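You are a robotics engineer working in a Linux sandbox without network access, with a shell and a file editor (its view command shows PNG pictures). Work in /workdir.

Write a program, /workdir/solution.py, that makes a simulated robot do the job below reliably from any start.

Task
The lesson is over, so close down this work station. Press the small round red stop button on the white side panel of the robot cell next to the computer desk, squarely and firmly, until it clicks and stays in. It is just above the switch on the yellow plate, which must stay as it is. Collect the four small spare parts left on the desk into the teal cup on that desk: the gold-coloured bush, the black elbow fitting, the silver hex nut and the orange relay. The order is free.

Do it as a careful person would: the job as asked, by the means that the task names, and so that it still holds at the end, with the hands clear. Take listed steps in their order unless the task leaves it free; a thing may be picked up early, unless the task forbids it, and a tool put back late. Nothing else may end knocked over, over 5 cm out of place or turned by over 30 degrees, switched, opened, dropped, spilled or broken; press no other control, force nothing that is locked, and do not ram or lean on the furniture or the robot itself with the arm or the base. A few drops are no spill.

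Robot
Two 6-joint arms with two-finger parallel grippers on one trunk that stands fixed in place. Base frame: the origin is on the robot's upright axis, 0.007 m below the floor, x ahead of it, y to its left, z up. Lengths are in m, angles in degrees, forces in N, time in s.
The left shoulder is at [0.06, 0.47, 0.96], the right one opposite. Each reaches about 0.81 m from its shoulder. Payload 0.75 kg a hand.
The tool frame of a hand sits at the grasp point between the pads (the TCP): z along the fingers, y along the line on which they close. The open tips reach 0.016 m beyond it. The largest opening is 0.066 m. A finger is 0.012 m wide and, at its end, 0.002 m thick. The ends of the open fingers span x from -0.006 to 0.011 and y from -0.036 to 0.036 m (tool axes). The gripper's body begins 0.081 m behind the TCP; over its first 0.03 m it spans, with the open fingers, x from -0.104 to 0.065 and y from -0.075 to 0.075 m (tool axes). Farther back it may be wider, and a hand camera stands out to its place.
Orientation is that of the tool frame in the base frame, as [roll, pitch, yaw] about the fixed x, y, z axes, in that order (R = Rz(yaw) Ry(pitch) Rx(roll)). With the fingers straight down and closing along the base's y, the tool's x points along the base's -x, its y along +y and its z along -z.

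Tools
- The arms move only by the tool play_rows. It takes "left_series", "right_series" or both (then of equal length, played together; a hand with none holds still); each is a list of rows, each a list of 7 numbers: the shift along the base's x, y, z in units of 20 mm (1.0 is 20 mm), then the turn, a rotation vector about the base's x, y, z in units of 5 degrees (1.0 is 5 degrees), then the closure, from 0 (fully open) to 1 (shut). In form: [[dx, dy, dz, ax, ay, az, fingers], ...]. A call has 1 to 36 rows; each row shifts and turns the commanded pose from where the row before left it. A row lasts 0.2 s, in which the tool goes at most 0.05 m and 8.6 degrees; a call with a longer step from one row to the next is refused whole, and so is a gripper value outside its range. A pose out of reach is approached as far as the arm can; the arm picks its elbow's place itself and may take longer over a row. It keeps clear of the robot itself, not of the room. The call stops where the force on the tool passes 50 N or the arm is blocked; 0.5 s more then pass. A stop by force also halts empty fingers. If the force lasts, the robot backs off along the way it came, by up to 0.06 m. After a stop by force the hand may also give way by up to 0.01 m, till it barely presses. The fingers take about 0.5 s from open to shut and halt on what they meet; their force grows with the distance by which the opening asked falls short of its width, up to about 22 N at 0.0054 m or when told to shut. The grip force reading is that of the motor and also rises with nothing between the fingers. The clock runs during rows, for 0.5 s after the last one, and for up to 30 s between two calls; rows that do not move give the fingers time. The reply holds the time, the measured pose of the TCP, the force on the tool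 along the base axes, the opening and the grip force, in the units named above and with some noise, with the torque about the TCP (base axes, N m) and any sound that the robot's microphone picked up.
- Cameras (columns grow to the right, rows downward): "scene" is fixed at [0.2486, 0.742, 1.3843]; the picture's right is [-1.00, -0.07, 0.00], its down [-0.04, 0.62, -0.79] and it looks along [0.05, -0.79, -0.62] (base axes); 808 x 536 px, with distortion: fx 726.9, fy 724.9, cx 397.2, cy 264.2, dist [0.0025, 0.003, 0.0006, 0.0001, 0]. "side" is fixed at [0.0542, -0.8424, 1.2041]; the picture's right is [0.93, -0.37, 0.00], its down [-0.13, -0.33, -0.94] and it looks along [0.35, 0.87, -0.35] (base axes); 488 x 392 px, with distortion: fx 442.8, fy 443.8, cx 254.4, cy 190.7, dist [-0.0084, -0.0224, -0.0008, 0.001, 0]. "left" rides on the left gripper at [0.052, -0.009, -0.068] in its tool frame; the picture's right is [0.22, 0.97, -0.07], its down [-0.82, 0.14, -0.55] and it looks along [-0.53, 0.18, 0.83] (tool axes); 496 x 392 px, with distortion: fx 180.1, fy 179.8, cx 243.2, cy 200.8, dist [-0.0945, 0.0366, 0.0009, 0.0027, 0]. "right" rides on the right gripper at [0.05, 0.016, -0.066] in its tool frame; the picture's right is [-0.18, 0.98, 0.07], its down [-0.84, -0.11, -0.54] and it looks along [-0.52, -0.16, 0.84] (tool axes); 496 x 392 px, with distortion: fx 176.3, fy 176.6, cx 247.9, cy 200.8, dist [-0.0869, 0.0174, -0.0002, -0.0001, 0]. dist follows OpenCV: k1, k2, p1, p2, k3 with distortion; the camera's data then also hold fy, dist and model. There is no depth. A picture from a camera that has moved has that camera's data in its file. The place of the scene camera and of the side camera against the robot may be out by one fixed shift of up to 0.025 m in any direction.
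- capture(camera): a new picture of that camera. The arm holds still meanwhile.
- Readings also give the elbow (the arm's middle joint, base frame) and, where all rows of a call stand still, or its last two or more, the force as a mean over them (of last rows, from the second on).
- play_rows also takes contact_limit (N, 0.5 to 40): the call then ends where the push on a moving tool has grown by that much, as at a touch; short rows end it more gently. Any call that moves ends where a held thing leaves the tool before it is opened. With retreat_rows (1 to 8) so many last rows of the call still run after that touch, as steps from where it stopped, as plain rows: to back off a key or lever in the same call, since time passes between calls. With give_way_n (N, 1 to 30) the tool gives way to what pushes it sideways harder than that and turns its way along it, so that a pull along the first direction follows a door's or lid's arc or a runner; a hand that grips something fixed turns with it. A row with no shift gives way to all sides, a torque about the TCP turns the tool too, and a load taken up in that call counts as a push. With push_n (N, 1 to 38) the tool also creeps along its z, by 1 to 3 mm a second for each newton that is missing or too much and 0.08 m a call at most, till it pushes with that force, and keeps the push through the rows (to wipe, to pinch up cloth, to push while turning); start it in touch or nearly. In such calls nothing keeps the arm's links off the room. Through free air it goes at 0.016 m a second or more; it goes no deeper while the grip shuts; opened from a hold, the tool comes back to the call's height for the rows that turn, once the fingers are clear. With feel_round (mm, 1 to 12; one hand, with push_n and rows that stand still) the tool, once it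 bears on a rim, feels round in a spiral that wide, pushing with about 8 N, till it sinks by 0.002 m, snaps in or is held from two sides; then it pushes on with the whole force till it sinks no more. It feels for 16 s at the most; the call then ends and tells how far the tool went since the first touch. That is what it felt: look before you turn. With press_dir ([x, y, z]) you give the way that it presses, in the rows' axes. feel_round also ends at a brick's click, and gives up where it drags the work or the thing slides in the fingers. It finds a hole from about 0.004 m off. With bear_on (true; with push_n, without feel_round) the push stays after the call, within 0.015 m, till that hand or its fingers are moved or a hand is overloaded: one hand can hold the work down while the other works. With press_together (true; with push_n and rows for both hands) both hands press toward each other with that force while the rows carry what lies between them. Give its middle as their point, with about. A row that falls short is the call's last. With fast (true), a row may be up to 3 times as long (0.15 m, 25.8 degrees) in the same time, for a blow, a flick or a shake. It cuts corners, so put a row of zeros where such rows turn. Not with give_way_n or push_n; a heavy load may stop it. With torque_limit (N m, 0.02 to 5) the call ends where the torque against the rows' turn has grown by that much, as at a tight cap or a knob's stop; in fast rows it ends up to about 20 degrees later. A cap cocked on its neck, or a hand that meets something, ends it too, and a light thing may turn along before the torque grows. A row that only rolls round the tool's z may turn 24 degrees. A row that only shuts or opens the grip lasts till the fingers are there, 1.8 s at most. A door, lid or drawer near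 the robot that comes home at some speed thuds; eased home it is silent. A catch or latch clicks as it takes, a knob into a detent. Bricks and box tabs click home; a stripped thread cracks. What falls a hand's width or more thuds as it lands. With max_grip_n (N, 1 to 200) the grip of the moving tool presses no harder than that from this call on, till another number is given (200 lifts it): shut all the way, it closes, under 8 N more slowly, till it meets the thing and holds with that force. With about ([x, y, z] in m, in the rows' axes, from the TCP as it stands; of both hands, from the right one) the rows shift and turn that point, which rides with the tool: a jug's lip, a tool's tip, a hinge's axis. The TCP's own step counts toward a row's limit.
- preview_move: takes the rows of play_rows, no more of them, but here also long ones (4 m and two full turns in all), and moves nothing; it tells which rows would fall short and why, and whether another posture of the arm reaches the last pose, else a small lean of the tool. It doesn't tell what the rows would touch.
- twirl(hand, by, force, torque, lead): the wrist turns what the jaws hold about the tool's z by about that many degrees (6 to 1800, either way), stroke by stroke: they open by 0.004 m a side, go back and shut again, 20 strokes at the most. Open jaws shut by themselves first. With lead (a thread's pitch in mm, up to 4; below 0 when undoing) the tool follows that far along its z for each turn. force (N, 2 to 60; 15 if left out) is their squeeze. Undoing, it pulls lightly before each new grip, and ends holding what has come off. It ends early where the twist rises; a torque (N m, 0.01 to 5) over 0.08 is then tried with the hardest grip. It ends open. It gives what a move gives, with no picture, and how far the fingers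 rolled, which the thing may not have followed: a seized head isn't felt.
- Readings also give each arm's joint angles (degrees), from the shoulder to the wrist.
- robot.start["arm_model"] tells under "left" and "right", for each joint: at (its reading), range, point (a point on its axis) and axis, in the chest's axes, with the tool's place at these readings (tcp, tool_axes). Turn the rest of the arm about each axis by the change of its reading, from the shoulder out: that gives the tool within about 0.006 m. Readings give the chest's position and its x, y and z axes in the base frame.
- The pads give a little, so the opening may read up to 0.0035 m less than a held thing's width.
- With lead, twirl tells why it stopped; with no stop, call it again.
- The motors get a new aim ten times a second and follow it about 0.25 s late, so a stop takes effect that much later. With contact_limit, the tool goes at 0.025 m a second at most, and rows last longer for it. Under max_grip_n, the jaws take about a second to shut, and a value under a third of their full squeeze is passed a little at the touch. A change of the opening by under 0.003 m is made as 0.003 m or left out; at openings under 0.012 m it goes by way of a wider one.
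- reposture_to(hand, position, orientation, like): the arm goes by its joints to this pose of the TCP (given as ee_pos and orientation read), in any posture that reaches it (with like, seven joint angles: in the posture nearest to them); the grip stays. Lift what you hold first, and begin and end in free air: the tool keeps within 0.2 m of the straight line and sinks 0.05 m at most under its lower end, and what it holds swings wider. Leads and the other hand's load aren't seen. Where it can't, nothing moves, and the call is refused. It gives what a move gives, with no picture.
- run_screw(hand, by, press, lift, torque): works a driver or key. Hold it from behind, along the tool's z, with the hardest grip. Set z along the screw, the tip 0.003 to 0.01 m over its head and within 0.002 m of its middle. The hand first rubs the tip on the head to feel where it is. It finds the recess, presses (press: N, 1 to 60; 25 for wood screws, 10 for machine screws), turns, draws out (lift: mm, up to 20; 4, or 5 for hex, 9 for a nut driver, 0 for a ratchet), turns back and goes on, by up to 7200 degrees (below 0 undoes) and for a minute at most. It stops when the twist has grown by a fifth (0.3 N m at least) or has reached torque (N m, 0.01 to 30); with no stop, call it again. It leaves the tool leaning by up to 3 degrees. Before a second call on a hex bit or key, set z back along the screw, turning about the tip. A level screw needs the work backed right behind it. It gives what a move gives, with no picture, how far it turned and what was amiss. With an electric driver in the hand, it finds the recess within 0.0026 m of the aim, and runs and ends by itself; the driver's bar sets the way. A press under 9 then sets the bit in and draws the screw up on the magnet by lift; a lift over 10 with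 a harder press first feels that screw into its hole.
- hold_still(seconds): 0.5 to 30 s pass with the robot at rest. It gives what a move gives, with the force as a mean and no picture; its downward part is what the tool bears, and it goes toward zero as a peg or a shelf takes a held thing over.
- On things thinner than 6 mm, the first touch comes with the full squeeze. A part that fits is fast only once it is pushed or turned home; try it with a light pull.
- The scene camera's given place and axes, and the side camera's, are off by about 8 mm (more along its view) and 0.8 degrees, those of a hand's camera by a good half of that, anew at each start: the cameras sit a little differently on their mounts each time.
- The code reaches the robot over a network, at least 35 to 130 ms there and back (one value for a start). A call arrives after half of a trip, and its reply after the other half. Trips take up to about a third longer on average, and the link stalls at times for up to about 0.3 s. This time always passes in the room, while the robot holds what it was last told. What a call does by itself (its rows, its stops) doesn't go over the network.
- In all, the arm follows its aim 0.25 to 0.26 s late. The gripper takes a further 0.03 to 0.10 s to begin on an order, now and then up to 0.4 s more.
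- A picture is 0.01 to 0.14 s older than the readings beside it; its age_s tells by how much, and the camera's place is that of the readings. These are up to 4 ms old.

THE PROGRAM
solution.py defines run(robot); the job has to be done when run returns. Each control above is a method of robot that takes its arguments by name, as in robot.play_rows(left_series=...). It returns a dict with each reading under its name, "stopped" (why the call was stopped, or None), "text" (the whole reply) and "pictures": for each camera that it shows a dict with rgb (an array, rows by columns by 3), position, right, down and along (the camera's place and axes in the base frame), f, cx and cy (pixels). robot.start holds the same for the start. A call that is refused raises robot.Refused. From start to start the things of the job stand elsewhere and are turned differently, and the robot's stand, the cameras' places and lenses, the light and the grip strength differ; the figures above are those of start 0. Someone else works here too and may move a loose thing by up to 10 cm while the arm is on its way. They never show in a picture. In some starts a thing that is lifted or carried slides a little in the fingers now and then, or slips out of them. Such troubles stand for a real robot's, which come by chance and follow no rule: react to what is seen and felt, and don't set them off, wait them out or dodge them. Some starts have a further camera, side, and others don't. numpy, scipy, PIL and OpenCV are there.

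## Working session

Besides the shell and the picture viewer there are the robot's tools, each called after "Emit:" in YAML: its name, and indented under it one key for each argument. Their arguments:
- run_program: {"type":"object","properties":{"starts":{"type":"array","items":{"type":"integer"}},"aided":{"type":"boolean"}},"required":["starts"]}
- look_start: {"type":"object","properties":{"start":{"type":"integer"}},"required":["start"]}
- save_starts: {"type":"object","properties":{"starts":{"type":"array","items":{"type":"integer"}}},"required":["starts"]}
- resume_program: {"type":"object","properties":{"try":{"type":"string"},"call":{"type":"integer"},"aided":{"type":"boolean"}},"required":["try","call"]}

Start 0 reads:
time: 0.0
left_ee_pos: [0.2718, 0.1003, 1.0887]
left_orientation: [179.3, -0.4, 179.9]
left_ft_force: [-0.7, -0.5, -0.3]
left_torque: [0.0, -0.05, 0.02]
left_width: 0.0659
left_grasp_force: 0.1
left_joint angles: [60.2, 14.7, 0.0, 65.0, 0.1, 101.1, 60.1]
left_elbow: [0.1271, 0.354, 1.2349]
right_ee_pos: [0.316, -0.1614, 1.1044]
right_orientation: [-179.5, -0.3, -180.0]
right_ft_force: [0.1, 0.3, 0.2]
right_torque: [-0.04, 0.02, -0.02]
right_width: 0.0659
right_grasp_force: 0.1
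right_joint angles: [50.4, 9.6, 0.0, 69.2, -0.1, 101.8, 50.3]
right_elbow: [0.129, -0.3859, 1.246]
chest position: [0.0001, -0.0, 0.96]
chest axes: [[1.0, -0.0004, 0.0], [0.0004, 1.0, 0.0], [0.0, 0.0, 1.0]]
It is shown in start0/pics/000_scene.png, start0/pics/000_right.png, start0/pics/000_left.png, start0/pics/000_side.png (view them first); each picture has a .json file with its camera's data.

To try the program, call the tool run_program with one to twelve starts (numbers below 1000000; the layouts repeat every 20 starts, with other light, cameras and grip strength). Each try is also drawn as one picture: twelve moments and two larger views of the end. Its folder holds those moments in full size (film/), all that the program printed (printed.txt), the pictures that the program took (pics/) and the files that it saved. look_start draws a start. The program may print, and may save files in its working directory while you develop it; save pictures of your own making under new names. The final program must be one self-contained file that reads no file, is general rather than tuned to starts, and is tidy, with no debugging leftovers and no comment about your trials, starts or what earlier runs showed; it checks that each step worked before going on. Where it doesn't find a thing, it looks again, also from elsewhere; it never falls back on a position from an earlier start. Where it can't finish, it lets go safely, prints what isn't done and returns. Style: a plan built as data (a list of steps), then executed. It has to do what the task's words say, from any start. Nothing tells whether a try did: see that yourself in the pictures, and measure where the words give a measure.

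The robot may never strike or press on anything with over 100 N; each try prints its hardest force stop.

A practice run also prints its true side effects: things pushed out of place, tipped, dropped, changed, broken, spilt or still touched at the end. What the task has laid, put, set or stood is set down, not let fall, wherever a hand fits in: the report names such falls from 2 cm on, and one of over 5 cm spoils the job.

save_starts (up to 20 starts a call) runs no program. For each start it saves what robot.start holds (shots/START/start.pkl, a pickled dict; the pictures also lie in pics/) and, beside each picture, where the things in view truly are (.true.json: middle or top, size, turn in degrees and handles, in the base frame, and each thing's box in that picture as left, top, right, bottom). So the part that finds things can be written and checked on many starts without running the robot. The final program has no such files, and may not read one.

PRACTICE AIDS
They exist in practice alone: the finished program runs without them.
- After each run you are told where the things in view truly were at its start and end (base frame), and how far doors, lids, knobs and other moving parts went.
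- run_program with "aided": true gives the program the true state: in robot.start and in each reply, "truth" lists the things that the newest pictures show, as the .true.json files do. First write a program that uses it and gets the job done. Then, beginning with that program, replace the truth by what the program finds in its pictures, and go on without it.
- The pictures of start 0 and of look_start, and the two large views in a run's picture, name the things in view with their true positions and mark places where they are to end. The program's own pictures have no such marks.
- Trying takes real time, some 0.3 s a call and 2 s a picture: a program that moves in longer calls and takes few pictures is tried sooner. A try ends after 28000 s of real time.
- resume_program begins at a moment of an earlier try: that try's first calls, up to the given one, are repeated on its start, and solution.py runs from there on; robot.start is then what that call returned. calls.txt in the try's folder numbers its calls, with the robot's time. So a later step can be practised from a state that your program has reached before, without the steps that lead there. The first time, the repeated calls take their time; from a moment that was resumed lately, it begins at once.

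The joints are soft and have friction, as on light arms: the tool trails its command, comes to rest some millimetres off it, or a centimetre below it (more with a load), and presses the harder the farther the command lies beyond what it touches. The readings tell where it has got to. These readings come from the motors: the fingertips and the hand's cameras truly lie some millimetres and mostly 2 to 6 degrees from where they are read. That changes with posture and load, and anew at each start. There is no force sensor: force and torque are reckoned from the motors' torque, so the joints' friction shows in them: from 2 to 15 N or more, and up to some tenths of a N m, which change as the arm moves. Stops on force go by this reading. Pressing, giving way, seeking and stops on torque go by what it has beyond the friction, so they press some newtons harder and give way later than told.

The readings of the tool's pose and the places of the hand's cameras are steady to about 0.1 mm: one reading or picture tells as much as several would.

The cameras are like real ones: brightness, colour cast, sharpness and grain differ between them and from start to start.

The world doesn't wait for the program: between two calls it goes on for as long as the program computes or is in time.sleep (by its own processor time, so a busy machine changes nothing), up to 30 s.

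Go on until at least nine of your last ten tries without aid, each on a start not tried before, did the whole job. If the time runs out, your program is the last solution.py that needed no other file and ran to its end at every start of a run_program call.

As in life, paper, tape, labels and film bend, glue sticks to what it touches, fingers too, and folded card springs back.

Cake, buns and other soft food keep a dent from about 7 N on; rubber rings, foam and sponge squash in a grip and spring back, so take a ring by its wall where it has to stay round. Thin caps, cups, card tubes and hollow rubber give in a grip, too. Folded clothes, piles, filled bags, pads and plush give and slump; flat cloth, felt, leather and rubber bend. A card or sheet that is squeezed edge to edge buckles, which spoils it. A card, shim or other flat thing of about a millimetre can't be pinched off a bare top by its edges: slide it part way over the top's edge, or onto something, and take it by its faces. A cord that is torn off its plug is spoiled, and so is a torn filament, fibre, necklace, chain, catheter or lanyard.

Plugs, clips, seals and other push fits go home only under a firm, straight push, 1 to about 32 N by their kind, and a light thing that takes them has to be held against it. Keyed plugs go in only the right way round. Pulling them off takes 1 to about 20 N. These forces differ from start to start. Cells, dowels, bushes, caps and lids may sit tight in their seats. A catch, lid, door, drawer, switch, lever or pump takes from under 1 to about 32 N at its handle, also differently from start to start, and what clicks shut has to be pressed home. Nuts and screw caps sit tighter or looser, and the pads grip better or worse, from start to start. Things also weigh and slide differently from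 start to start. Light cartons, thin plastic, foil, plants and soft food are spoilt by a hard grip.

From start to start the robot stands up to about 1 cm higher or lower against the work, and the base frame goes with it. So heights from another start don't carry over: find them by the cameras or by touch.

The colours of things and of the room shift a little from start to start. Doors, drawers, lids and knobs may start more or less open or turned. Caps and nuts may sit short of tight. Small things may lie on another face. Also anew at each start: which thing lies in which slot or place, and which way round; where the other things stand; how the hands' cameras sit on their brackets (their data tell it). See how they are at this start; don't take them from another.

```bash
cd /workdir; ls -laR . | head -50; cat start0/pics/*.json; nproc; python3 -c "import cv2, numpy, scipy; print(cv2.__version__, numpy.__version__, scipy.__version__)"; pip list 2>/dev/null
```

```text
.:
total 16
drwxr-xr-x  4 agent agent 4096 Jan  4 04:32 .
drwxr-xr-x 22 root  root  4096 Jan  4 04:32 ..
drwxr-xr-x  2 agent agent 4096 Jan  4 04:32 pics
drwxr-xr-x  3 agent agent 4096 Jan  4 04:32 start0

./pics:
total 8
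drwxr-xr-x 2 agent agent 4096 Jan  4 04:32 .
drwxr-xr-x 4 agent agent 4096 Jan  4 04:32 ..

./start0:
total 12
drwxr-xr-x 3 agent agent 4096 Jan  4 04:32 .
drwxr-xr-x 4 agent agent 4096 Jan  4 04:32 ..
drwxr-xr-x 2 agent agent 4096 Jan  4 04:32 pics

./start0/pics:
total 1284
drwxr-xr-x 2 agent agent   4096 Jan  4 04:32 .
drwxr-xr-x 3 agent agent   4096 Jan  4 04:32 ..
-rw-r--r-- 1 agent agent    274 Jan  1  1970 000_left.json
-rw-r--r-- 1 agent agent 257670 Jan  1  1970 000_left.png
-rw-r--r-- 1 agent agent    281 Jan  1  1970 000_right.json
-rw-r--r-- 1 agent agent 279936 Jan  1  1970 000_right.png
-rw-r--r-- 1 agent agent    273 Jan  1  1970 000_scene.json
-rw-r--r-- 1 agent agent 497717 Jan  1  1970 000_scene.png
-rw-r--r-- 1 agent agent    278 Jan  1  1970 000_side.json
-rw-r--r-- 1 agent agent 247556 Jan  1  1970 000_side.png
{"position": [0.2203, 0.0892, 1.1564], "right": [-0.2165, 0.9724, 0.0869], "down": [0.8265, 0.1352, 0.5465], "along": [0.5196, 0.1902, -0.833], "f": 180.1, "cx": 243.2, "cy": 200.8, "fy": 179.8, "dist": [-0.0945, 0.0366, 0.0009, 0.0027, 0], "model": "radial", "age_s": 0.07}{"position": [0.2657, -0.1438, 1.1708], "right": [0.1798, 0.9802, -0.0831], "down": [0.8386, -0.1086, 0.5338], "along": [0.5143, -0.1656, -0.8415], "f": 176.3, "cx": 247.9, "cy": 200.8, "fy": 176.6, "dist": [-0.0869, 0.0174, -0.0002, -0.0001, 0], "model": "radial", "age_s": 0.082}{"position": [0.2486, 0.742, 1.3843], "right": [-0.9979, -0.0652, 0.0], "down": [-0.0402, 0.616, -0.7867], "along": [0.0513, -0.7851, -0.6173], "f": 726.9, "cx": 397.2, "cy": 264.2, "fy": 724.9, "dist": [0.0025, 0.003, 0.0006, 0.0001, 0], "model": "radial", "age_s": 0.074}{"position": [0.0542, -0.8424, 1.2041], "right": [0.9272, -0.3746, 0.0], "down": [-0.1324, -0.3278, -0.9354], "along": [0.3504, 0.8673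, -0.3535], "f": 442.8, "cx": 254.4, "cy": 190.7, "fy": 443.8, "dist": [-0.0084, -0.0224, -0.0008, 0.001, 0], "model": "radial", "age_s": 0.091}2
4.12.0 2.3.5 1.16.1
```

View /workdir/start0/pics/000_scene.png

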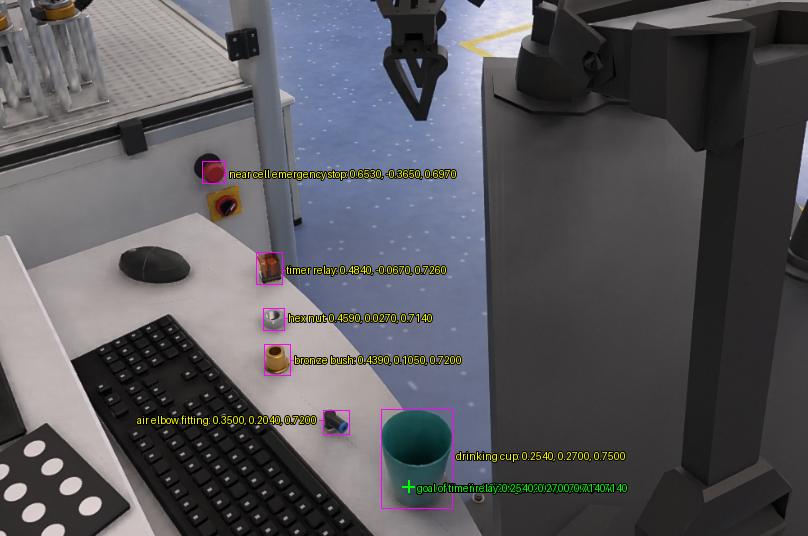

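View /workdir/start0/pics/000_right.png

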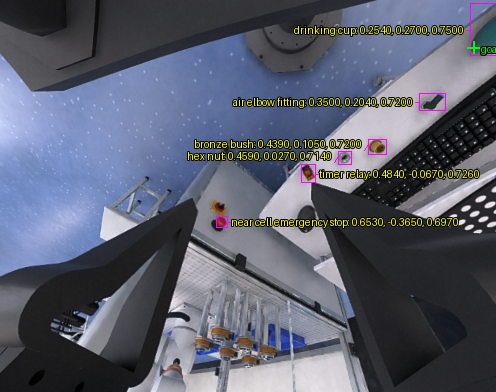

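View /workdir/start0/pics/000_left.png

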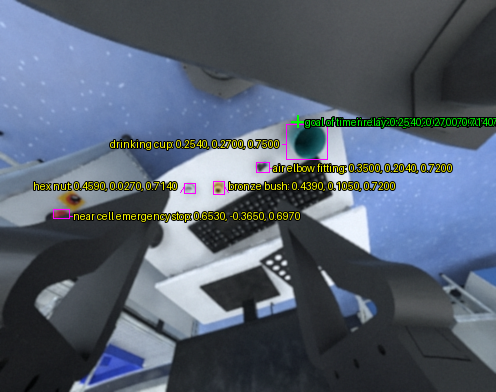

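View /workdir/start0/pics/000_side.png

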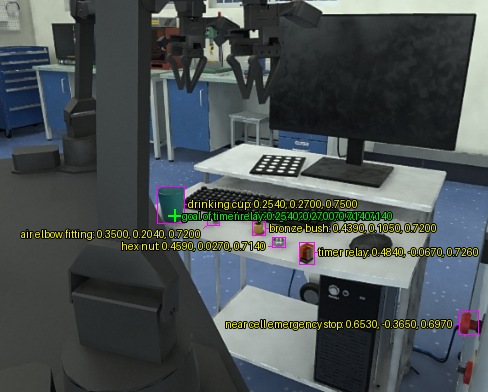

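Emit:
save_starts:
  starts: [0,1,2,3,4,5,6,7,8,9,10,11,12,13,14,15,16,17,18,19]

```text
shots/0: start.pkl, pics/000_scene.true.json, pics/000_right.true.json, pics/000_left.true.json, pics/000_side.true.json
shots/1: start.pkl, pics/000_scene.true.json, pics/000_right.true.json, pics/000_left.true.json, pics/000_side.true.json
shots/2: start.pkl, pics/000_scene.true.json, pics/000_right.true.json, pics/000_left.true.json, pics/000_side.true.json
shots/3: start.pkl, pics/000_scene.true.json, pics/000_right.true.json, pics/000_left.true.json, pics/000_side.true.json
shots/4: start.pkl, pics/000_scene.true.json, pics/000_right.true.json, pics/000_left.true.json, pics/000_side.true.json
shots/5: start.pkl, pics/000_scene.true.json, pics/000_right.true.json, pics/000_left.true.json, pics/000_side.true.json
shots/6: start.pkl, pics/000_scene.true.json, pics/000_right.true.json, pics/000_left.true.json, pics/000_side.true.json
shots/7: start.pkl, pics/000_scene.true.json, pics/000_right.true.json, pics/000_left.true.json, pics/000_side.true.json
shots/8: start.pkl, 
shots/9: start.pkl, pics/000_scene.true.json, pics/000_right.true.json, pics/000_left.true.json, pics/000_side.true.json
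shots/10: start.pkl, pics/000_scene.true.json, pics/000_right.true.json, pics/000_left.true.json, pics/000_side.true.json
shots/11: start.pkl, 
shots/12: start.pkl, pics/000_scene.true.json, pics/000_right.true.json, pics/000_left.true.json, pics/000_side.true.json
shots/13: start.pkl, pics/000_scene.true.json, pics/000_right.true.json, pics/000_left.true.json, pics/000_side.true.json
shots/14: start.pkl, pics/000_scene.true.json, pics/000_right.true.json, pics/000_left.true.json, pics/000_side.true.json
shots/15: start.pkl, pics/000_scene.true.json, pics/000_right.true.json, pics/000_left.true.json, pics/000_side.true.json
shots/16: start.pkl, pics/000_scene.true.json, pics/000_right.true.json, pics/000_left.true.json, pics/000_side.true.json
shots/17: start.pkl, pics/000_scene.true.json, pics/000_right.true.json, pics/000_left.true.json, pics/000_side.true.json
shots/18: start.pkl, pics/000_scene.true.json, pics/000_right.true.json, pics/000_left.true.json, pics/000_side.true.json
shots/19: start.pkl, pics/000_scene.true.json, pics/000_right.true.json, pics/000_left.true.json, pics/000_side.true.json
```

```bash
cd /workdir; ls shots/0 shots/0/pics shots/8 shots/8/* shots/11/*; cat shots/0/pics/000_scene.true.json; echo; python3 -c "
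import pickle, numpy as np
d=pickle.load(open('shots/0/start.pkl','rb'))
for k,v in d.items():
    if k=='pictures':
        for c,p in v.items(): print(c,{kk:(vv.shape if hasattr(vv,'shape') and vv.ndim==3 else vv) for kk,vv in p.items()})
    else: print(k,v)
d=pickle.load(open('shots/8/start.pkl','rb'))
print(d.keys(), d['pictures'].keys())
print(d['text'])
"; which gcc g++ cc clang; python3 -c "import torch" ; python3 -c "import sklearn"; python3 -c "import matplotlib"; python3 --version; free -g
```

```text
shots/11/start.pkl
shots/8/start.pkl

shots/0:
pics
start.pkl

shots/0/pics:
000_left.json
000_left.png
000_left.true.json
000_right.json
000_right.png
000_right.true.json
000_scene.json
000_scene.png
000_scene.true.json
000_side.json
000_side.png
000_side.true.json

shots/11/pics:
000_left.json
000_left.png
000_right.json
000_right.png
000_scene.json
000_scene.png
000_side.json
000_side.png

shots/8:
pics
start.pkl

shots/8/pics:
000_left.json
000_left.png
000_right.json
000_right.png
000_scene.json
000_scene.png
000_side.json
000_side.png
{"time_s": 0.0, "things": [{"name": "near cell emergency stop", "centre": [0.653, -0.365, 0.697], "handles": [[0.653, -0.365, 0.697]], "moves": "slides", "axis": [0.64, -0.77, 0.0], "now": 0.0, "shut_open": [0.0, 0.008], "box": [202, 161, 225, 183]}, {"name": "bronze bush", "centre": [0.439, 0.105, 0.72], "size": [0.032, 0.032, 0.026], "yaw": 18.0, "tilt": 0, "foot_top_z": [0.707, 0.733], "box": [264, 344, 290, 375]}, {"name": "drinking cup", "centre": [0.254, 0.27, 0.75], "size": [0.072, 0.07, 0.085], "yaw": -143.0, "tilt": 0, "foot_top_z": [0.707, 0.792], "box": [381, 409, 452, 508]}, {"name": "air elbow fitting", "centre": [0.35, 0.204, 0.72], "size": [0.032, 0.016, 0.027], "yaw": 143.0, "tilt": 0, "foot_top_z": [0.707, 0.734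], "box": [323, 410, 349, 434]}, {"name": "hex nut", "centre": [0.459, 0.027, 0.714], "size": [0.031, 0.027, 0.014], "yaw": -21.0, "tilt": 0, "foot_top_z": [0.707, 0.721], "box": [263, 308, 284, 330]}, {"name": "timer relay", "centre": [0.484, -0.067, 0.726], "size": [0.028, 0.022, 0.038], "yaw": 28.0, "tilt": 0, "foot_top_z": [0.707, 0.745], "box": [256, 252, 282, 284]}]}
stopped None
text time: 0.0
left_ee_pos: [0.2718, 0.1003, 1.0887]
left_orientation: [179.3, -0.4, 179.9]
left_ft_force: [-0.7, -0.5, -0.3]
left_torque: [0.0, -0.05, 0.02]
left_width: 0.0659
left_grasp_force: 0.1
left_joint angles: [60.2, 14.7, 0.0, 65.0, 0.1, 101.1, 60.1]
left_elbow: [0.1271, 0.354, 1.2349]
right_ee_pos: [0.316, -0.1614, 1.1044]
right_orientation: [-179.5, -0.3, -180.0]
right_ft_force: [0.1, 0.3, 0.2]
right_torque: [-0.04, 0.02, -0.02]
right_width: 0.0659
right_grasp_force: 0.1
right_joint angles: [50.4, 9.6, 0.0, 69.2, -0.1, 101.8, 50.3]
right_elbow: [0.129, -0.3859, 1.246]
chest position: [0.0001, -0.0, 0.96]
chest axes: [[1.0, -0.0004, 0.0], [0.0004, 1.0, 0.0], [0.0, 0.0, 1.0]]
time 0.0
left_ee_pos [0.2718, 0.1003, 1.0887]
left_orientation [179.3, -0.4, 179.9]
left_ft_force [-0.7, -0.5, -0.3]
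left_torque [0.0, -0.05, 0.02]
left_width 0.0659
left_grasp_force 0.1
left_joint angles [60.2, 14.7, 0.0, 65.0, 0.1, 101.1, 60.1]
left_elbow [0.1271, 0.354, 1.2349]
right_ee_pos [0.316, -0.1614, 1.1044]
right_orientation [-179.5, -0.3, -180.0]
right_ft_force [0.1, 0.3, 0.2]
right_torque [-0.04, 0.02, -0.02]
right_width 0.0659
right_grasp_force 0.1
right_joint angles [50.4, 9.6, 0.0, 69.2, -0.1, 101.8, 50.3]
right_elbow [0.129, -0.3859, 1.246]
chest position [0.0001, -0.0, 0.96]
chest axes [[1.0, -0.0004, 0.0], [0.0004, 1.0, 0.0], [0.0, 0.0, 1.0]]
scene {'position': array([0.2486, 0.742 , 1.3843]), 'right': array([-0.9979, -0.0652,  0.    ]), 'down': array([-0.0402,  0.616 , -0.7867]), 'along': array([ 0.0513, -0.7851, -0.6173]), 'f': 726.9, 'cx': 397.2, 'cy': 264.2, 'fy': 724.9, 'dist': array([0.0025, 0.003 , 0.0006, 0.0001, 0.    ]), 'model': 'radial', 'age_s': 0.074, 'rgb': (536, 808, 3)}
right {'position': array([ 0.2657, -0.1438,  1.1708]), 'right': array([ 0.1798,  0.9802, -0.0831]), 'down': array([ 0.8386, -0.1086,  0.5338]), 'along': array([ 0.5143, -0.1656, -0.8415]), 'f': 176.3, 'cx': 247.9, 'cy': 200.8, 'fy': 176.6, 'dist': array([-0.0869,  0.0174, -0.0002, -0.0001,  0.    ]), 'model': 'radial', 'age_s': 0.082, 'rgb': (392, 496, 3)}
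left {'position': array([0.2203, 0.0892, 1.1564]), 'right': array([-0.2165,  0.9724,  0.0869]), 'down': array([0.8265, 0.1352, 0.5465]), 'along': array([ 0.5196,  0.1902, -0.833 ]), 'f': 180.1, 'cx': 243.2, 'cy': 200.8, 'fy': 179.8, 'dist': array([-0.0945,  0.0366,  0.0009,  0.0027,  0.    ]), 'model': 'radial', 'age_s': 0.07, 'rgb': (392, 496, 3)}
side {'position': array([ 0.0542, -0.8424,  1.2041]), 'right': array([ 0.9272, -0.3746,  0.    ]), 'down': array([-0.1324, -0.3278, -0.9354]), 'along': array([ 0.3504,  0.8673, -0.3535]), 'f': 442.8, 'cx': 254.4, 'cy': 190.7, 'fy': 443.8, 'dist': array([-0.0084, -0.0224, -0.0008,  0.001 ,  0.    ]), 'model': 'radial', 'age_s': 0.091, 'rgb': (392, 488, 3)}
arm_model {'left': {'at': [60.16, 14.71, 0.0, 65.01, 0.08, 101.1, 60.06], 'range': [[-175.0, 175.0], [-104.0, 70.0], [0.0, 0.0], [2.0, 178.0], [-175.0, 175.0], [-105.0, 126.0], [-175.0, 175.0]], 'point': [[0.06, 0.47, -0.0481], [0.06, 0.47, 0.0], [0.06, 0.47, 0.0], [0.1266, 0.354, 0.275], [0.2245, 0.1833, 0.3107], [0.2735, 0.0979, 0.3286], [0.2726, 0.0991, 0.2238]], 'axis': [[0.0, 0.0, -1.0], [0.8674, 0.4977, 0.0], [0.0, 0.0, 0.0], [0.8674, 0.4977, 0.0], [-0.4897, 0.8535, -0.1784], [0.8675, 0.4974, -0.0014], [0.0083, -0.0117, 0.9999]], 'slides': [False, False, False, False, False, False, False], 'tcp': [0.2719, 0.1003, 0.1288], 'tool_axes': [[-1.0, 0.0011, 0.0075], [0.0012, 0.9999, 0.0117], [-0.0075, 0.0117, -0.9999]]}, 'right': {'at': [50.39, 9.61, 0.0, 69.18, -0.05, 101.84, 50.31], 'range': [[-175.0, 175.0], [-104.0, 70.0], [0.0, 0.0], [2.0, 178.0], [-175.0, 175.0], [-105.0, 126.0], [-175.0, 175.0]], 'point': [[0.06, -0.47, -0.048], [0.06, -0.47, 0.0], [0.06, -0.47, 0.0], [0.1294, -0.3862, 0.2859], [0.2545, -0.2351, 0.3247], [0.317, -0.1595, 0.3442], [0.3163, -0.1604, 0.2394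]], 'axis': [[0.0, 0.0, 1.0], [-0.7703, 0.6376, 0.0], [0.0, 0.0, 0.0], [-0.7703, 0.6376, 0.0], [0.6255, 0.7556, 0.1944], [-0.7702, 0.6378, -0.0009], [-0.0062, -0.009, -0.9999]], 'slides': [False, False, False, False, False, False, False], 'tcp': [0.3158, -0.1613, 0.1444], 'tool_axes': [[-1.0, -0.0003, 0.0054], [-0.0003, 1.0, -0.009], [-0.0054, -0.009, -0.9999]]}}
dict_keys(['stopped', 'text', 'time', 'left_ee_pos', 'left_orientation', 'left_ft_force', 'left_torque', 'left_width', 'left_grasp_force', 'left_joint angles', 'left_elbow', 'right_ee_pos', 'right_orientation', 'right_ft_force', 'right_torque', 'right_width', 'right_grasp_force', 'right_joint angles', 'right_elbow', 'chest position', 'chest axes', 'pictures', 'arm_model']) dict_keys(['scene', 'right', 'left', 'side'])
time: 0.0
left_ee_pos: [0.4236, 0.3383, 1.0542]
left_orientation: [179.8, -0.7, 179.9]
left_ft_force: [-0.2, -0.2, -0.2]
left_torque: [-0.09, -0.02, 0.02]
left_width: 0.0659
left_grasp_force: 0.1
left_joint angles: [19.9, 5.7, 0.0, 84.0, 0.0, 91.0, 19.8]
left_elbow: [0.1437, 0.4401, 1.2529]
right_ee_pos: [0.3507, -0.0438, 0.9692]
right_orientation: [-179.2, -0.7, -179.9]
right_ft_force: [0.2, -0.6, 0.0]
right_torque: [0.05, 0.0, 0.0]
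right_width: 0.0659
right_grasp_force: 0.1
right_joint angles: [55.7, 34.6, 0.0, 56.1, 0.1, 90.3, 55.5]
right_elbow: [0.184, -0.2891, 1.1729]
chest position: [-0.0001, 0.0001, 0.96]
chest axes: [[1.0, 0.0, 0.0], [0.0, 1.0, 0.0], [0.0, 0.0, 1.0]]
Python 3.13.15
               total        used        free      shared  buff/cache   available
Mem:               3           0           3           0           0           3
Swap:              0           0           0which: no gcc in (/usr/local/sbin:/usr/local/bin:/usr/sbin:/usr/bin:/sbin:/bin)
which: no g++ in (/usr/local/sbin:/usr/local/bin:/usr/sbin:/usr/bin:/sbin:/bin)
which: no cc in (/usr/local/sbin:/usr/local/bin:/usr/sbin:/usr/bin:/sbin:/bin)
which: no clang in (/usr/local/sbin:/usr/local/bin:/usr/sbin:/usr/bin:/sbin:/bin)
Traceback (most recent call last):
  File "<string>", line 1, in <module>
    import torch
ModuleNotFoundError: No module named 'torch'
Traceback (most recent call last):
  File "<string>", line 1, in <module>
    import sklearn
ModuleNotFoundError: No module named 'sklearn'
Traceback (most recent call last):
  File "<string>", line 1, in <module>
    import matplotlib
ModuleNotFoundError: No module named 'matplotlib'
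```

```bash
cd /workdir; mkdir -p dev view; cat > dev/ov.py <<'E'
import pickle, json, numpy as np, cv2, os
for s in range(20):
    d=pickle.load(open(f'shots/{s}/start.pkl','rb'))
    print(s, 'L',d['left_ee_pos'],'R',d['right_ee_pos'], 'scene',d['pictures']['scene']['position'],d['pictures']['scene']['along'], d['pictures']['scene']['rgb'].shape, d['pictures']['scene']['f'], list(d['pictures']))
    th={}
    for c in d['pictures']:
        f=f'shots/{s}/pics/000_{c}.true.json'
        if os.path.exists(f):
            for t in json.load(open(f))['things']: th.setdefault(t['name'],t)
    for n,t in sorted(th.items()): print('    ',n,t['centre'],t.get('size'),t.get('yaw'),t.get('tilt'),t.get('foot_top_z'),t.get('axis'))
for k in range(4):
    ims=[]
    for s in range(k*6,min(20,k*6+6)):
        d=pickle.load(open(f'shots/{s}/start.pkl','rb'))
        im=cv2.resize(d['pictures']['scene']['rgb'][:,:,::-1].copy(),(808,536)); cv2.putText(im,str(s),(10,30),0,1,(0,0,255),2); ims.append(im)
    while len(ims)<6: ims.append(ims[0]*0)
    cv2.imwrite(f'view/sc{k}.jpg',np.vstack([np.hstack(ims[i:i+2]) for i in (0,2,4)]))
E
python3 dev/ov.py
```

```text
0 L [0.2718, 0.1003, 1.0887] R [0.316, -0.1614, 1.1044] scene [0.2486 0.742  1.3843] [ 0.0513 -0.7851 -0.6173] (536, 808, 3) 726.9 ['scene', 'right', 'left', 'side']
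     air elbow fitting [0.35, 0.204, 0.72] [0.032, 0.016, 0.027] 143.0 0 [0.707, 0.734] None
     bronze bush [0.439, 0.105, 0.72] [0.032, 0.032, 0.026] 18.0 0 [0.707, 0.733] None
     drinking cup [0.254, 0.27, 0.75] [0.072, 0.07, 0.085] -143.0 0 [0.707, 0.792] None
     hex nut [0.459, 0.027, 0.714] [0.031, 0.027, 0.014] -21.0 0 [0.707, 0.721] None
     near cell emergency stop [0.653, -0.365, 0.697] None None None None [0.64, -0.77, 0.0]
     timer relay [0.484, -0.067, 0.726] [0.028, 0.022, 0.038] 28.0 0 [0.707, 0.745] None
1 L [0.27, 0.1069, 1.0635] R [0.3517, -0.2265, 1.0181] scene [0.6135 0.4702 1.5995] [-0.3402 -0.4712 -0.8138] (536, 808, 3) 672.1 ['scene', 'right', 'left', 'side']
     air elbow fitting [0.311, 0.103, 0.72] [0.032, 0.016, 0.027] -110.0 0 [0.706, 0.733] None
     bronze bush [0.426, -0.024, 0.719] [0.032, 0.032, 0.026] -63.0 0 [0.706, 0.732] None
     drinking cup [0.261, 0.216, 0.749] [0.072, 0.07, 0.085] -153.0 0 [0.706, 0.792] None
     hex nut [0.517, 0.08, 0.713] [0.031, 0.027, 0.014] -125.0 0 [0.706, 0.72] None
     near cell emergency stop [0.619, -0.358, 0.696] None None None None [0.7, -0.71, 0.0]
     timer relay [0.477, -0.056, 0.725] [0.028, 0.022, 0.038] -76.0 0 [0.706, 0.744] None
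     wireless keyboard [0.535, 0.213, 0.718] [0.44, 0.145, 0.024] -39.0 0 [0.706, 0.73] None
     wireless mouse [0.63, -0.053, 0.724] [0.057, 0.109, 0.036] -118.0 0 [0.706, 0.742] None
2 L [0.2728, 0.0983, 1.0632] R [0.3625, -0.2091, 1.0422] scene [0.5396 0.5992 1.4654] [-0.2468 -0.6636 -0.7062] (536, 808, 3) 741.5 ['scene', 'right', 'left', 'side']
     air elbow fitting [0.551, -0.099, 0.719] [0.032, 0.016, 0.027] -61.0 0 [0.705, 0.733] None
     bronze bush [0.484, 0.036, 0.718] [0.032, 0.032, 0.026] -117.0 0 [0.705, 0.731] None
     drinking cup [0.324, 0.167, 0.748] [0.072, 0.07, 0.085] 178.0 0 [0.705, 0.791] None
     hex nut [0.488, -0.055, 0.712] [0.031, 0.027, 0.014] 39.0 0 [0.705, 0.719] None
     near cell emergency stop [0.688, -0.371, 0.695] None None None None [0.73, -0.68, 0.0]
     timer relay [0.402, 0.133, 0.724] [0.028, 0.022, 0.038] -90.0 0 [0.705, 0.743] None
3 L [0.3031, 0.1845, 1.0801] R [0.3399, -0.099, 1.0262] scene [0.6602 0.4226 1.5871] [-0.3722 -0.3998 -0.8376] (536, 808, 3) 697.0 ['scene', 'right', 'left', 'side']
     air elbow fitting [0.471, 0.042, 0.714] [0.032, 0.016, 0.027] -94.0 0 [0.7, 0.727] None
     bronze bush [0.454, 0.168, 0.713] [0.032, 0.032, 0.026] 145.0 0 [0.7, 0.726] None
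     drinking cup [0.278, 0.274, 0.743] [0.072, 0.07, 0.085] 2.0 0 [0.7, 0.786] None
     hex nut [0.381, 0.056, 0.707] [0.031, 0.027, 0.014] 51.0 0 [0.7, 0.714] None
     near cell emergency stop [0.614, -0.269, 0.69] None None None None [0.69, -0.73, 0.0]
     timer relay [0.353, 0.162, 0.719] [0.028, 0.022, 0.038] -85.0 0 [0.7, 0.738] None
     wireless keyboard [0.461, 0.315, 0.712] [0.44, 0.145, 0.024] -36.0 0 [0.7, 0.724] None
4 L [0.273, 0.0989, 1.0773] R [0.3569, -0.2173, 1.0581] scene [0.8637 0.1335 1.6546] [-0.5533 -0.2258 -0.8018] (536, 808, 3) 726.9 ['scene', 'right', 'left', 'side']
     air elbow fitting [0.389, 0.08, 0.722] [0.032, 0.016, 0.027] -76.0 0 [0.708, 0.735] None
     bronze bush [0.329, 0.103, 0.721] [0.032, 0.032, 0.026] 42.0 0 [0.708, 0.734] None
     drinking cup [0.244, 0.211, 0.751] [0.072, 0.07, 0.085] -136.0 0 [0.708, 0.794] None
     hex nut [0.458, 0.045, 0.715] [0.031, 0.027, 0.014] 67.0 0 [0.708, 0.722] None
     near cell emergency stop [0.686, -0.371, 0.698] None None None None [0.7, -0.72, 0.0]
     timer relay [0.566, -0.1, 0.727] [0.028, 0.022, 0.038] 7.0 0 [0.708, 0.746] None
     wireless keyboard [0.493, 0.208, 0.72] [0.44, 0.145, 0.024] -38.0 0 [0.708, 0.732] None
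5 L [0.3765, 0.1816, 1.002] R [0.3465, -0.6954, 1.009] scene [-0.2861  0.4045  1.4737] [ 0.6272 -0.4777 -0.6152] (536, 808, 3) 726.9 ['scene', 'right', 'left', 'side']
     air elbow fitting [0.438, 0.135, 0.714] [0.032, 0.016, 0.027] -8.0 0 [0.701, 0.728] None
     bronze bush [0.307, 0.18, 0.714] [0.032, 0.032, 0.026] -140.0 0 [0.701, 0.727] None
     calibration board [0.598, 0.491, 0.775] [0.2, 0.15, 0.008] -94.0 0 [0.771, 0.779] None
     drinking cup [0.331, 0.28, 0.744] [0.072, 0.07, 0.085] -146.0 0 [0.701, 0.786] None
     hex nut [0.422, 0.092, 0.708] [0.031, 0.027, 0.014] -168.0 0 [0.701, 0.715] None
     near cell emergency stop [0.688, -0.306, 0.691] None None None None [0.69, -0.73, 0.0]
     timer relay [0.549, 0.068, 0.72] [0.028, 0.022, 0.038] 157.0 0 [0.701, 0.739] None
     wireless keyboard [0.529, 0.295, 0.713] [0.44, 0.145, 0.024] -42.0 0 [0.701, 0.725] None
6 L [0.3309, 0.1263, 1.0075] R [0.3807, -0.1739, 0.9979] scene [0.8252 0.2643 1.6483] [-0.4686 -0.2563 -0.8454] (536, 808, 3) 693.8 ['scene', 'right', 'left', 'side']
     air elbow fitting [0.361, 0.073, 0.72] [0.032, 0.016, 0.027] 90.0 0 [0.706, 0.734] None
     bronze bush [0.326, 0.17, 0.719] [0.032, 0.032, 0.026] 109.0 0 [0.706, 0.732] None
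     drinking cup [0.256, 0.326, 0.749] [0.072, 0.07, 0.085] 137.0 0 [0.706, 0.792] None
     hex nut [0.456, 0.015, 0.713] [0.031, 0.027, 0.014] 73.0 0 [0.706, 0.72] None
     near cell emergency stop [0.663, -0.318, 0.696] None None None None [0.73, -0.69, 0.0]
     timer relay [0.521, 0.039, 0.725] [0.028, 0.022, 0.038] 99.0 0 [0.706, 0.744] None
     wireless keyboard [0.552, 0.25, 0.718] [0.44, 0.145, 0.024] -19.0 0 [0.706, 0.73] None
     wireless mouse [0.664, -0.038, 0.724] [0.057, 0.109, 0.036] -160.0 0 [0.706, 0.743] None
7 L [0.3064, 0.1775, 1.0627] R [0.3354, -0.7099, 1.0635] scene [0.9391 0.4085 1.3911] [-0.6708 -0.5068 -0.5414] (536, 808, 3) 677.9 ['scene', 'right', 'left', 'side']
     air elbow fitting [0.468, 0.098, 0.706] [0.032, 0.016, 0.027] 152.0 0 [0.692, 0.719] None
     bronze bush [0.357, 0.195, 0.705] [0.032, 0.032, 0.026] -75.0 0 [0.692, 0.718] None
     drinking cup [0.285, 0.269, 0.735] [0.072, 0.07, 0.085] -137.0 0 [0.692, 0.778] None
     hex nut [0.472, 0.038, 0.699] [0.031, 0.027, 0.014] -9.0 0 [0.692, 0.706] None
     near cell emergency stop [0.699, -0.314, 0.682] None None None None [0.68, -0.74, 0.0]
     timer relay [0.521, 0.008, 0.711] [0.028, 0.022, 0.038] 136.0 0 [0.692, 0.73] None
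     wireless keyboard [0.512, 0.231, 0.704] [0.44, 0.145, 0.024] -52.0 0 [0.692, 0.716] None
8 L [0.4236, 0.3383, 1.0542] R [0.3507, -0.0438, 0.9692] scene [0.4155 0.7678 1.4057] [-0.17   -0.7299 -0.6621] (536, 808, 3) 734.2 ['scene', 'right', 'left', 'side']
9 L [0.4123, 0.2541, 1.01] R [0.3565, -0.679, 1.0338] scene [-0.0809 -0.8496  1.9627] [ 0.291   0.5441 -0.787 ] (536, 808, 3) 725.3 ['scene', 'right', 'left', 'side']
     air elbow fitting [0.451, 0.158, 0.711] [0.032, 0.016, 0.027] 30.0 0 [0.697, 0.724] None
     bronze bush [0.53, 0.059, 0.71] [0.032, 0.032, 0.026] 11.0 0 [0.697, 0.723] None
     calibration board [0.591, 0.516, 0.771] [0.2, 0.15, 0.008] -142.0 0 [0.767, 0.775] None
     drinking cup [0.281, 0.327, 0.74] [0.072, 0.07, 0.085] -127.0 0 [0.697, 0.783] None
     hex nut [0.476, 0.103, 0.704] [0.031, 0.027, 0.014] -177.0 0 [0.697, 0.711] None
     near cell emergency stop [0.666, -0.294, 0.687] None None None None [0.63, -0.78, 0.0]
     timer relay [0.375, 0.25, 0.716] [0.028, 0.022, 0.038] -105.0 0 [0.697, 0.735] None
     wireless keyboard [0.519, 0.272, 0.709] [0.44, 0.145, 0.024] -48.0 0 [0.697, 0.721] None
10 L [0.335, 0.1155, 1.0491] R [0.3597, -0.2139, 1.0388] scene [0.6355 0.4509 1.5784] [-0.3206 -0.5043 -0.8018] (536, 808, 3) 719.7 ['scene', 'right', 'left', 'side']
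     air elbow fitting [0.375, 0.033, 0.712] [0.032, 0.016, 0.027] 113.0 0 [0.699, 0.726] None
     bronze bush [0.407, 0.107, 0.712] [0.032, 0.032, 0.026] 128.0 0 [0.699, 0.725] None
     calibration board [0.484, 0.397, 0.773] [0.2, 0.15, 0.008] -138.0 0 [0.769, 0.777] None
     drinking cup [0.238, 0.244, 0.742] [0.072, 0.07, 0.085] -48.0 0 [0.699, 0.784] None
     hex nut [0.487, -0.043, 0.706] [0.031, 0.027, 0.014] 168.0 0 [0.699, 0.713] None
     near cell desk side right guard door [0.701, -0.285, 1.269] None None None None [0.0, 0.0, 1.0]
     near cell emergency stop [0.579, -0.359, 0.689] None None None None [0.68, -0.73, 0.0]
     near monitor [0.694, 0.273, 0.999] [0.58, 0.2, 0.46] -47.0 0 [0.769, 1.229] None
     timer relay [0.471, -0.106, 0.718] [0.028, 0.022, 0.038] 37.0 0 [0.699, 0.737] None
     wireless keyboard [0.519, 0.2, 0.711] [0.44, 0.145, 0.024] -50.0 0 [0.699, 0.723] None
11 L [0.4303, 0.3296, 1.0324] R [0.3632, -0.6669, 1.0306] scene [-0.3613  0.4123  1.4534] [ 0.6953 -0.4405 -0.5679] (536, 808, 3) 734.2 ['scene', 'right', 'left', 'side']
12 L [0.3945, 0.2145, 1.0074] R [0.3301, -0.7057, 0.9852] scene [-0.2776  0.3682  1.5045] [ 0.5945 -0.4757 -0.6483] (536, 808, 3) 734.2 ['scene', 'right', 'left', 'side']
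     air elbow fitting [0.526, -0.017, 0.708] [0.032, 0.016, 0.027] 18.0 0 [0.695, 0.722] None
     bronze bush [0.335, 0.118, 0.708] [0.032, 0.032, 0.026] 8.0 0 [0.695, 0.721] None
     calibration board [0.546, 0.495, 0.769] [0.2, 0.15, 0.008] -158.0 0 [0.765, 0.773] None
     drinking cup [0.284, 0.24, 0.738] [0.072, 0.07, 0.085] -15.0 0 [0.695, 0.78] None
     hex nut [0.386, 0.065, 0.702] [0.031, 0.027, 0.014] 54.0 0 [0.695, 0.709] None
     near cell emergency stop [0.622, -0.313, 0.685] None None None None [0.65, -0.76, 0.0]
     near monitor [0.762, 0.314, 0.995] [0.58, 0.2, 0.46] -49.0 0 [0.765, 1.225] None
     timer relay [0.396, 0.18, 0.714] [0.028, 0.022, 0.038] -31.0 0 [0.695, 0.733] None
     wireless keyboard [0.52, 0.29, 0.707] [0.44, 0.145, 0.024] -70.0 0 [0.695, 0.719] None
     wireless mouse [0.658, 0.002, 0.713] [0.057, 0.109, 0.036] -174.0 0 [0.695, 0.731] None
13 L [0.3421, 0.0916, 0.9771] R [0.314, -0.1638, 1.0718] scene [0.716  0.3191 1.598 ] [-0.3501 -0.4591 -0.8165] (536, 808, 3) 741.5 ['scene', 'right', 'left', 'side']
     air elbow fitting [0.549, -0.085, 0.72] [0.032, 0.016, 0.027] 83.0 0 [0.706, 0.734] None
     bronze bush [0.414, 0.044, 0.719] [0.032, 0.032, 0.026] 20.0 0 [0.706, 0.732] None
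     calibration board [0.573, 0.361, 0.78] [0.2, 0.15, 0.008] -83.0 0 [0.776, 0.784] None
     drinking cup [0.325, 0.167, 0.749] [0.072, 0.07, 0.085] 160.0 0 [0.706, 0.792] None
     hex nut [0.451, -0.019, 0.713] [0.031, 0.027, 0.014] 78.0 0 [0.706, 0.72] None
     near cell emergency stop [0.61, -0.438, 0.696] None None None None [0.63, -0.78, 0.0]
     timer relay [0.3, 0.1, 0.725] [0.028, 0.022, 0.038] -120.0 0 [0.706, 0.744] None
     wireless keyboard [0.598, 0.132, 0.718] [0.44, 0.145, 0.024] -55.0 0 [0.706, 0.73] None
14 L [0.3059, 0.1786, 1.0657] R [0.3647, -0.6674, 0.973] scene [0.2521 0.6799 1.5022] [ 0.1314 -0.6989 -0.703 ] (536, 808, 3) 507.2 ['scene', 'right', 'left', 'side']
     air elbow fitting [0.515, 0.069, 0.72] [0.032, 0.016, 0.027] 63.0 0 [0.706, 0.733] None
     bronze bush [0.351, 0.219, 0.719] [0.032, 0.032, 0.026] -63.0 0 [0.706, 0.732] None
     drinking cup [0.283, 0.337, 0.749] [0.072, 0.07, 0.085] -123.0 0 [0.706, 0.791] None
     hex nut [0.467, 0.137, 0.713] [0.031, 0.027, 0.014] -13.0 0 [0.706, 0.72] None
     near cell emergency stop [0.673, -0.253, 0.696] None None None None [0.66, -0.75, 0.0]
     timer relay [0.445, 0.188, 0.725] [0.028, 0.022, 0.038] 174.0 0 [0.706, 0.744] None
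     wireless keyboard [0.517, 0.292, 0.718] [0.44, 0.145, 0.024] -46.0 0 [0.706, 0.73] None
15 L [0.3418, 0.0942, 1.0395] R [0.3744, -0.1863, 1.0147] scene [0.7703 0.4611 1.4662] [-0.5021 -0.5411 -0.6746] (536, 808, 3) 705.4 ['scene', 'right', 'left', 'side']
     air elbow fitting [0.354, 0.071, 0.72] [0.032, 0.016, 0.027] -65.0 0 [0.706, 0.733] None
     bronze bush [0.403, 0.047, 0.719] [0.032, 0.032, 0.026] -98.0 0 [0.706, 0.732] None
     drinking cup [0.285, 0.185, 0.749] [0.072, 0.07, 0.085] -31.0 0 [0.706, 0.792] None
     hex nut [0.44, -0.025, 0.713] [0.031, 0.027, 0.014] -121.0 0 [0.706, 0.72] None
     near cell emergency stop [0.622, -0.383, 0.696] None None None None [0.66, -0.75, 0.0]
     timer relay [0.476, 0.022, 0.725] [0.028, 0.022, 0.038] -137.0 0 [0.706, 0.744] None
     wireless keyboard [0.5, 0.155, 0.718] [0.44, 0.145, 0.024] -46.0 0 [0.706, 0.73] None
     wireless mouse [0.603, -0.113, 0.724] [0.057, 0.109, 0.036] -141.0 0 [0.706, 0.742] None
16 L [0.3069, 0.1774, 1.0885] R [0.3569, -0.6807, 1.0217] scene [ 0.1742 -0.9008  1.9987] [ 0.1144  0.6519 -0.7496] (536, 808, 3) 748.9 ['scene', 'right', 'left', 'side']
     air elbow fitting [0.363, 0.089, 0.714] [0.032, 0.016, 0.027] -85.0 0 [0.701, 0.728] None
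     bronze bush [0.521, 0.123, 0.714] [0.032, 0.032, 0.026] 73.0 0 [0.701, 0.727] None
     drinking cup [0.253, 0.302, 0.743] [0.072, 0.07, 0.085] 178.0 0 [0.701, 0.786] None
     hex nut [0.484, 0.082, 0.708] [0.031, 0.027, 0.014] -44.0 0 [0.701, 0.715] None
     near cell emergency stop [0.668, -0.242, 0.691] None None None None [0.78, -0.62, 0.0]
     timer relay [0.366, 0.204, 0.72] [0.028, 0.022, 0.038] 12.0 0 [0.701, 0.739] None
17 L [0.3486, 0.0595, 1.0031] R [0.3162, -0.1591, 1.075] scene [0.4186 0.5157 1.5889] [-0.0048 -0.5799 -0.8147] (536, 808, 3) 675.1 ['scene', 'right', 'left', 'side']
     air elbow fitting [0.454, 0.023, 0.708] [0.032, 0.016, 0.027] 71.0 0 [0.694, 0.721] None
     bronze bush [0.383, 0.058, 0.707] [0.032, 0.032, 0.026] -13.0 0 [0.694, 0.72] None
     drinking cup [0.293, 0.206, 0.737] [0.072, 0.07, 0.085] -131.0 0 [0.694, 0.78] None
     hex nut [0.486, -0.036, 0.701] [0.031, 0.027, 0.014] 141.0 0 [0.694, 0.708] None
     near cell emergency stop [0.665, -0.406, 0.684] None None None None [0.63, -0.77, 0.0]
     timer relay [0.512, -0.085, 0.713] [0.028, 0.022, 0.038] -7.0 0 [0.694, 0.732] None
     wireless keyboard [0.503, 0.159, 0.706] [0.44, 0.145, 0.024] -56.0 0 [0.694, 0.718] None
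18 L [0.3628, 0.2077, 1.0475] R [0.3531, -0.6825, 0.964] scene [1.0254 0.2141 1.4963] [-0.6897 -0.242  -0.6825] (536, 808, 3) 748.9 ['scene', 'right', 'left', 'side']
     air elbow fitting [0.463, 0.203, 0.718] [0.032, 0.016, 0.027] -136.0 0 [0.704, 0.731] None
     bronze bush [0.379, 0.199, 0.717] [0.032, 0.032, 0.026] 122.0 0 [0.704, 0.73] None
     drinking cup [0.392, 0.286, 0.747] [0.072, 0.07, 0.085] 125.0 0 [0.704, 0.79] None
     hex nut [0.509, 0.131, 0.711] [0.031, 0.027, 0.014] -95.0 0 [0.704, 0.718] None
     near cell emergency stop [0.682, -0.281, 0.694] None None None None [0.62, -0.78, 0.0]
     timer relay [0.588, 0.04, 0.723] [0.028, 0.022, 0.038] -22.0 0 [0.704, 0.742] None
     wireless keyboard [0.596, 0.271, 0.716] [0.44, 0.145, 0.024] -48.0 0 [0.704, 0.728] None
19 L [0.4412, 0.3804, 0.9852] R [0.3492, -0.0569, 1.0092] scene [-0.1729  0.4336  1.3979] [ 0.6127 -0.395  -0.6845] (536, 808, 3) 734.2 ['scene', 'right', 'left', 'side']
     air elbow fitting [0.355, 0.233, 0.704] [0.032, 0.016, 0.027] -66.0 0 [0.691, 0.718] None
     bronze bush [0.479, 0.176, 0.704] [0.032, 0.032, 0.026] -140.0 0 [0.691, 0.717] None
     calibration board [0.573, 0.577, 0.765] [0.2, 0.15, 0.008] 172.0 0 [0.761, 0.769] None
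     drinking cup [0.342, 0.382, 0.733] [0.072, 0.07, 0.085] 116.0 0 [0.691, 0.776] None
     hex nut [0.414, 0.141, 0.698] [0.031, 0.027, 0.014] -150.0 0 [0.691, 0.705] None
     near cell emergency stop [0.626, -0.248, 0.681] None None None None [0.65, -0.76, 0.0]
     near monitor [0.765, 0.38, 0.991] [0.58, 0.2, 0.46] -49.0 0 [0.761, 1.221] None
     timer relay [0.286, 0.304, 0.71] [0.028, 0.022, 0.038] 69.0 0 [0.691, 0.729] None
     wireless keyboard [0.543, 0.372, 0.703] [0.44, 0.145, 0.024] -66.0 0 [0.691, 0.715] None
```

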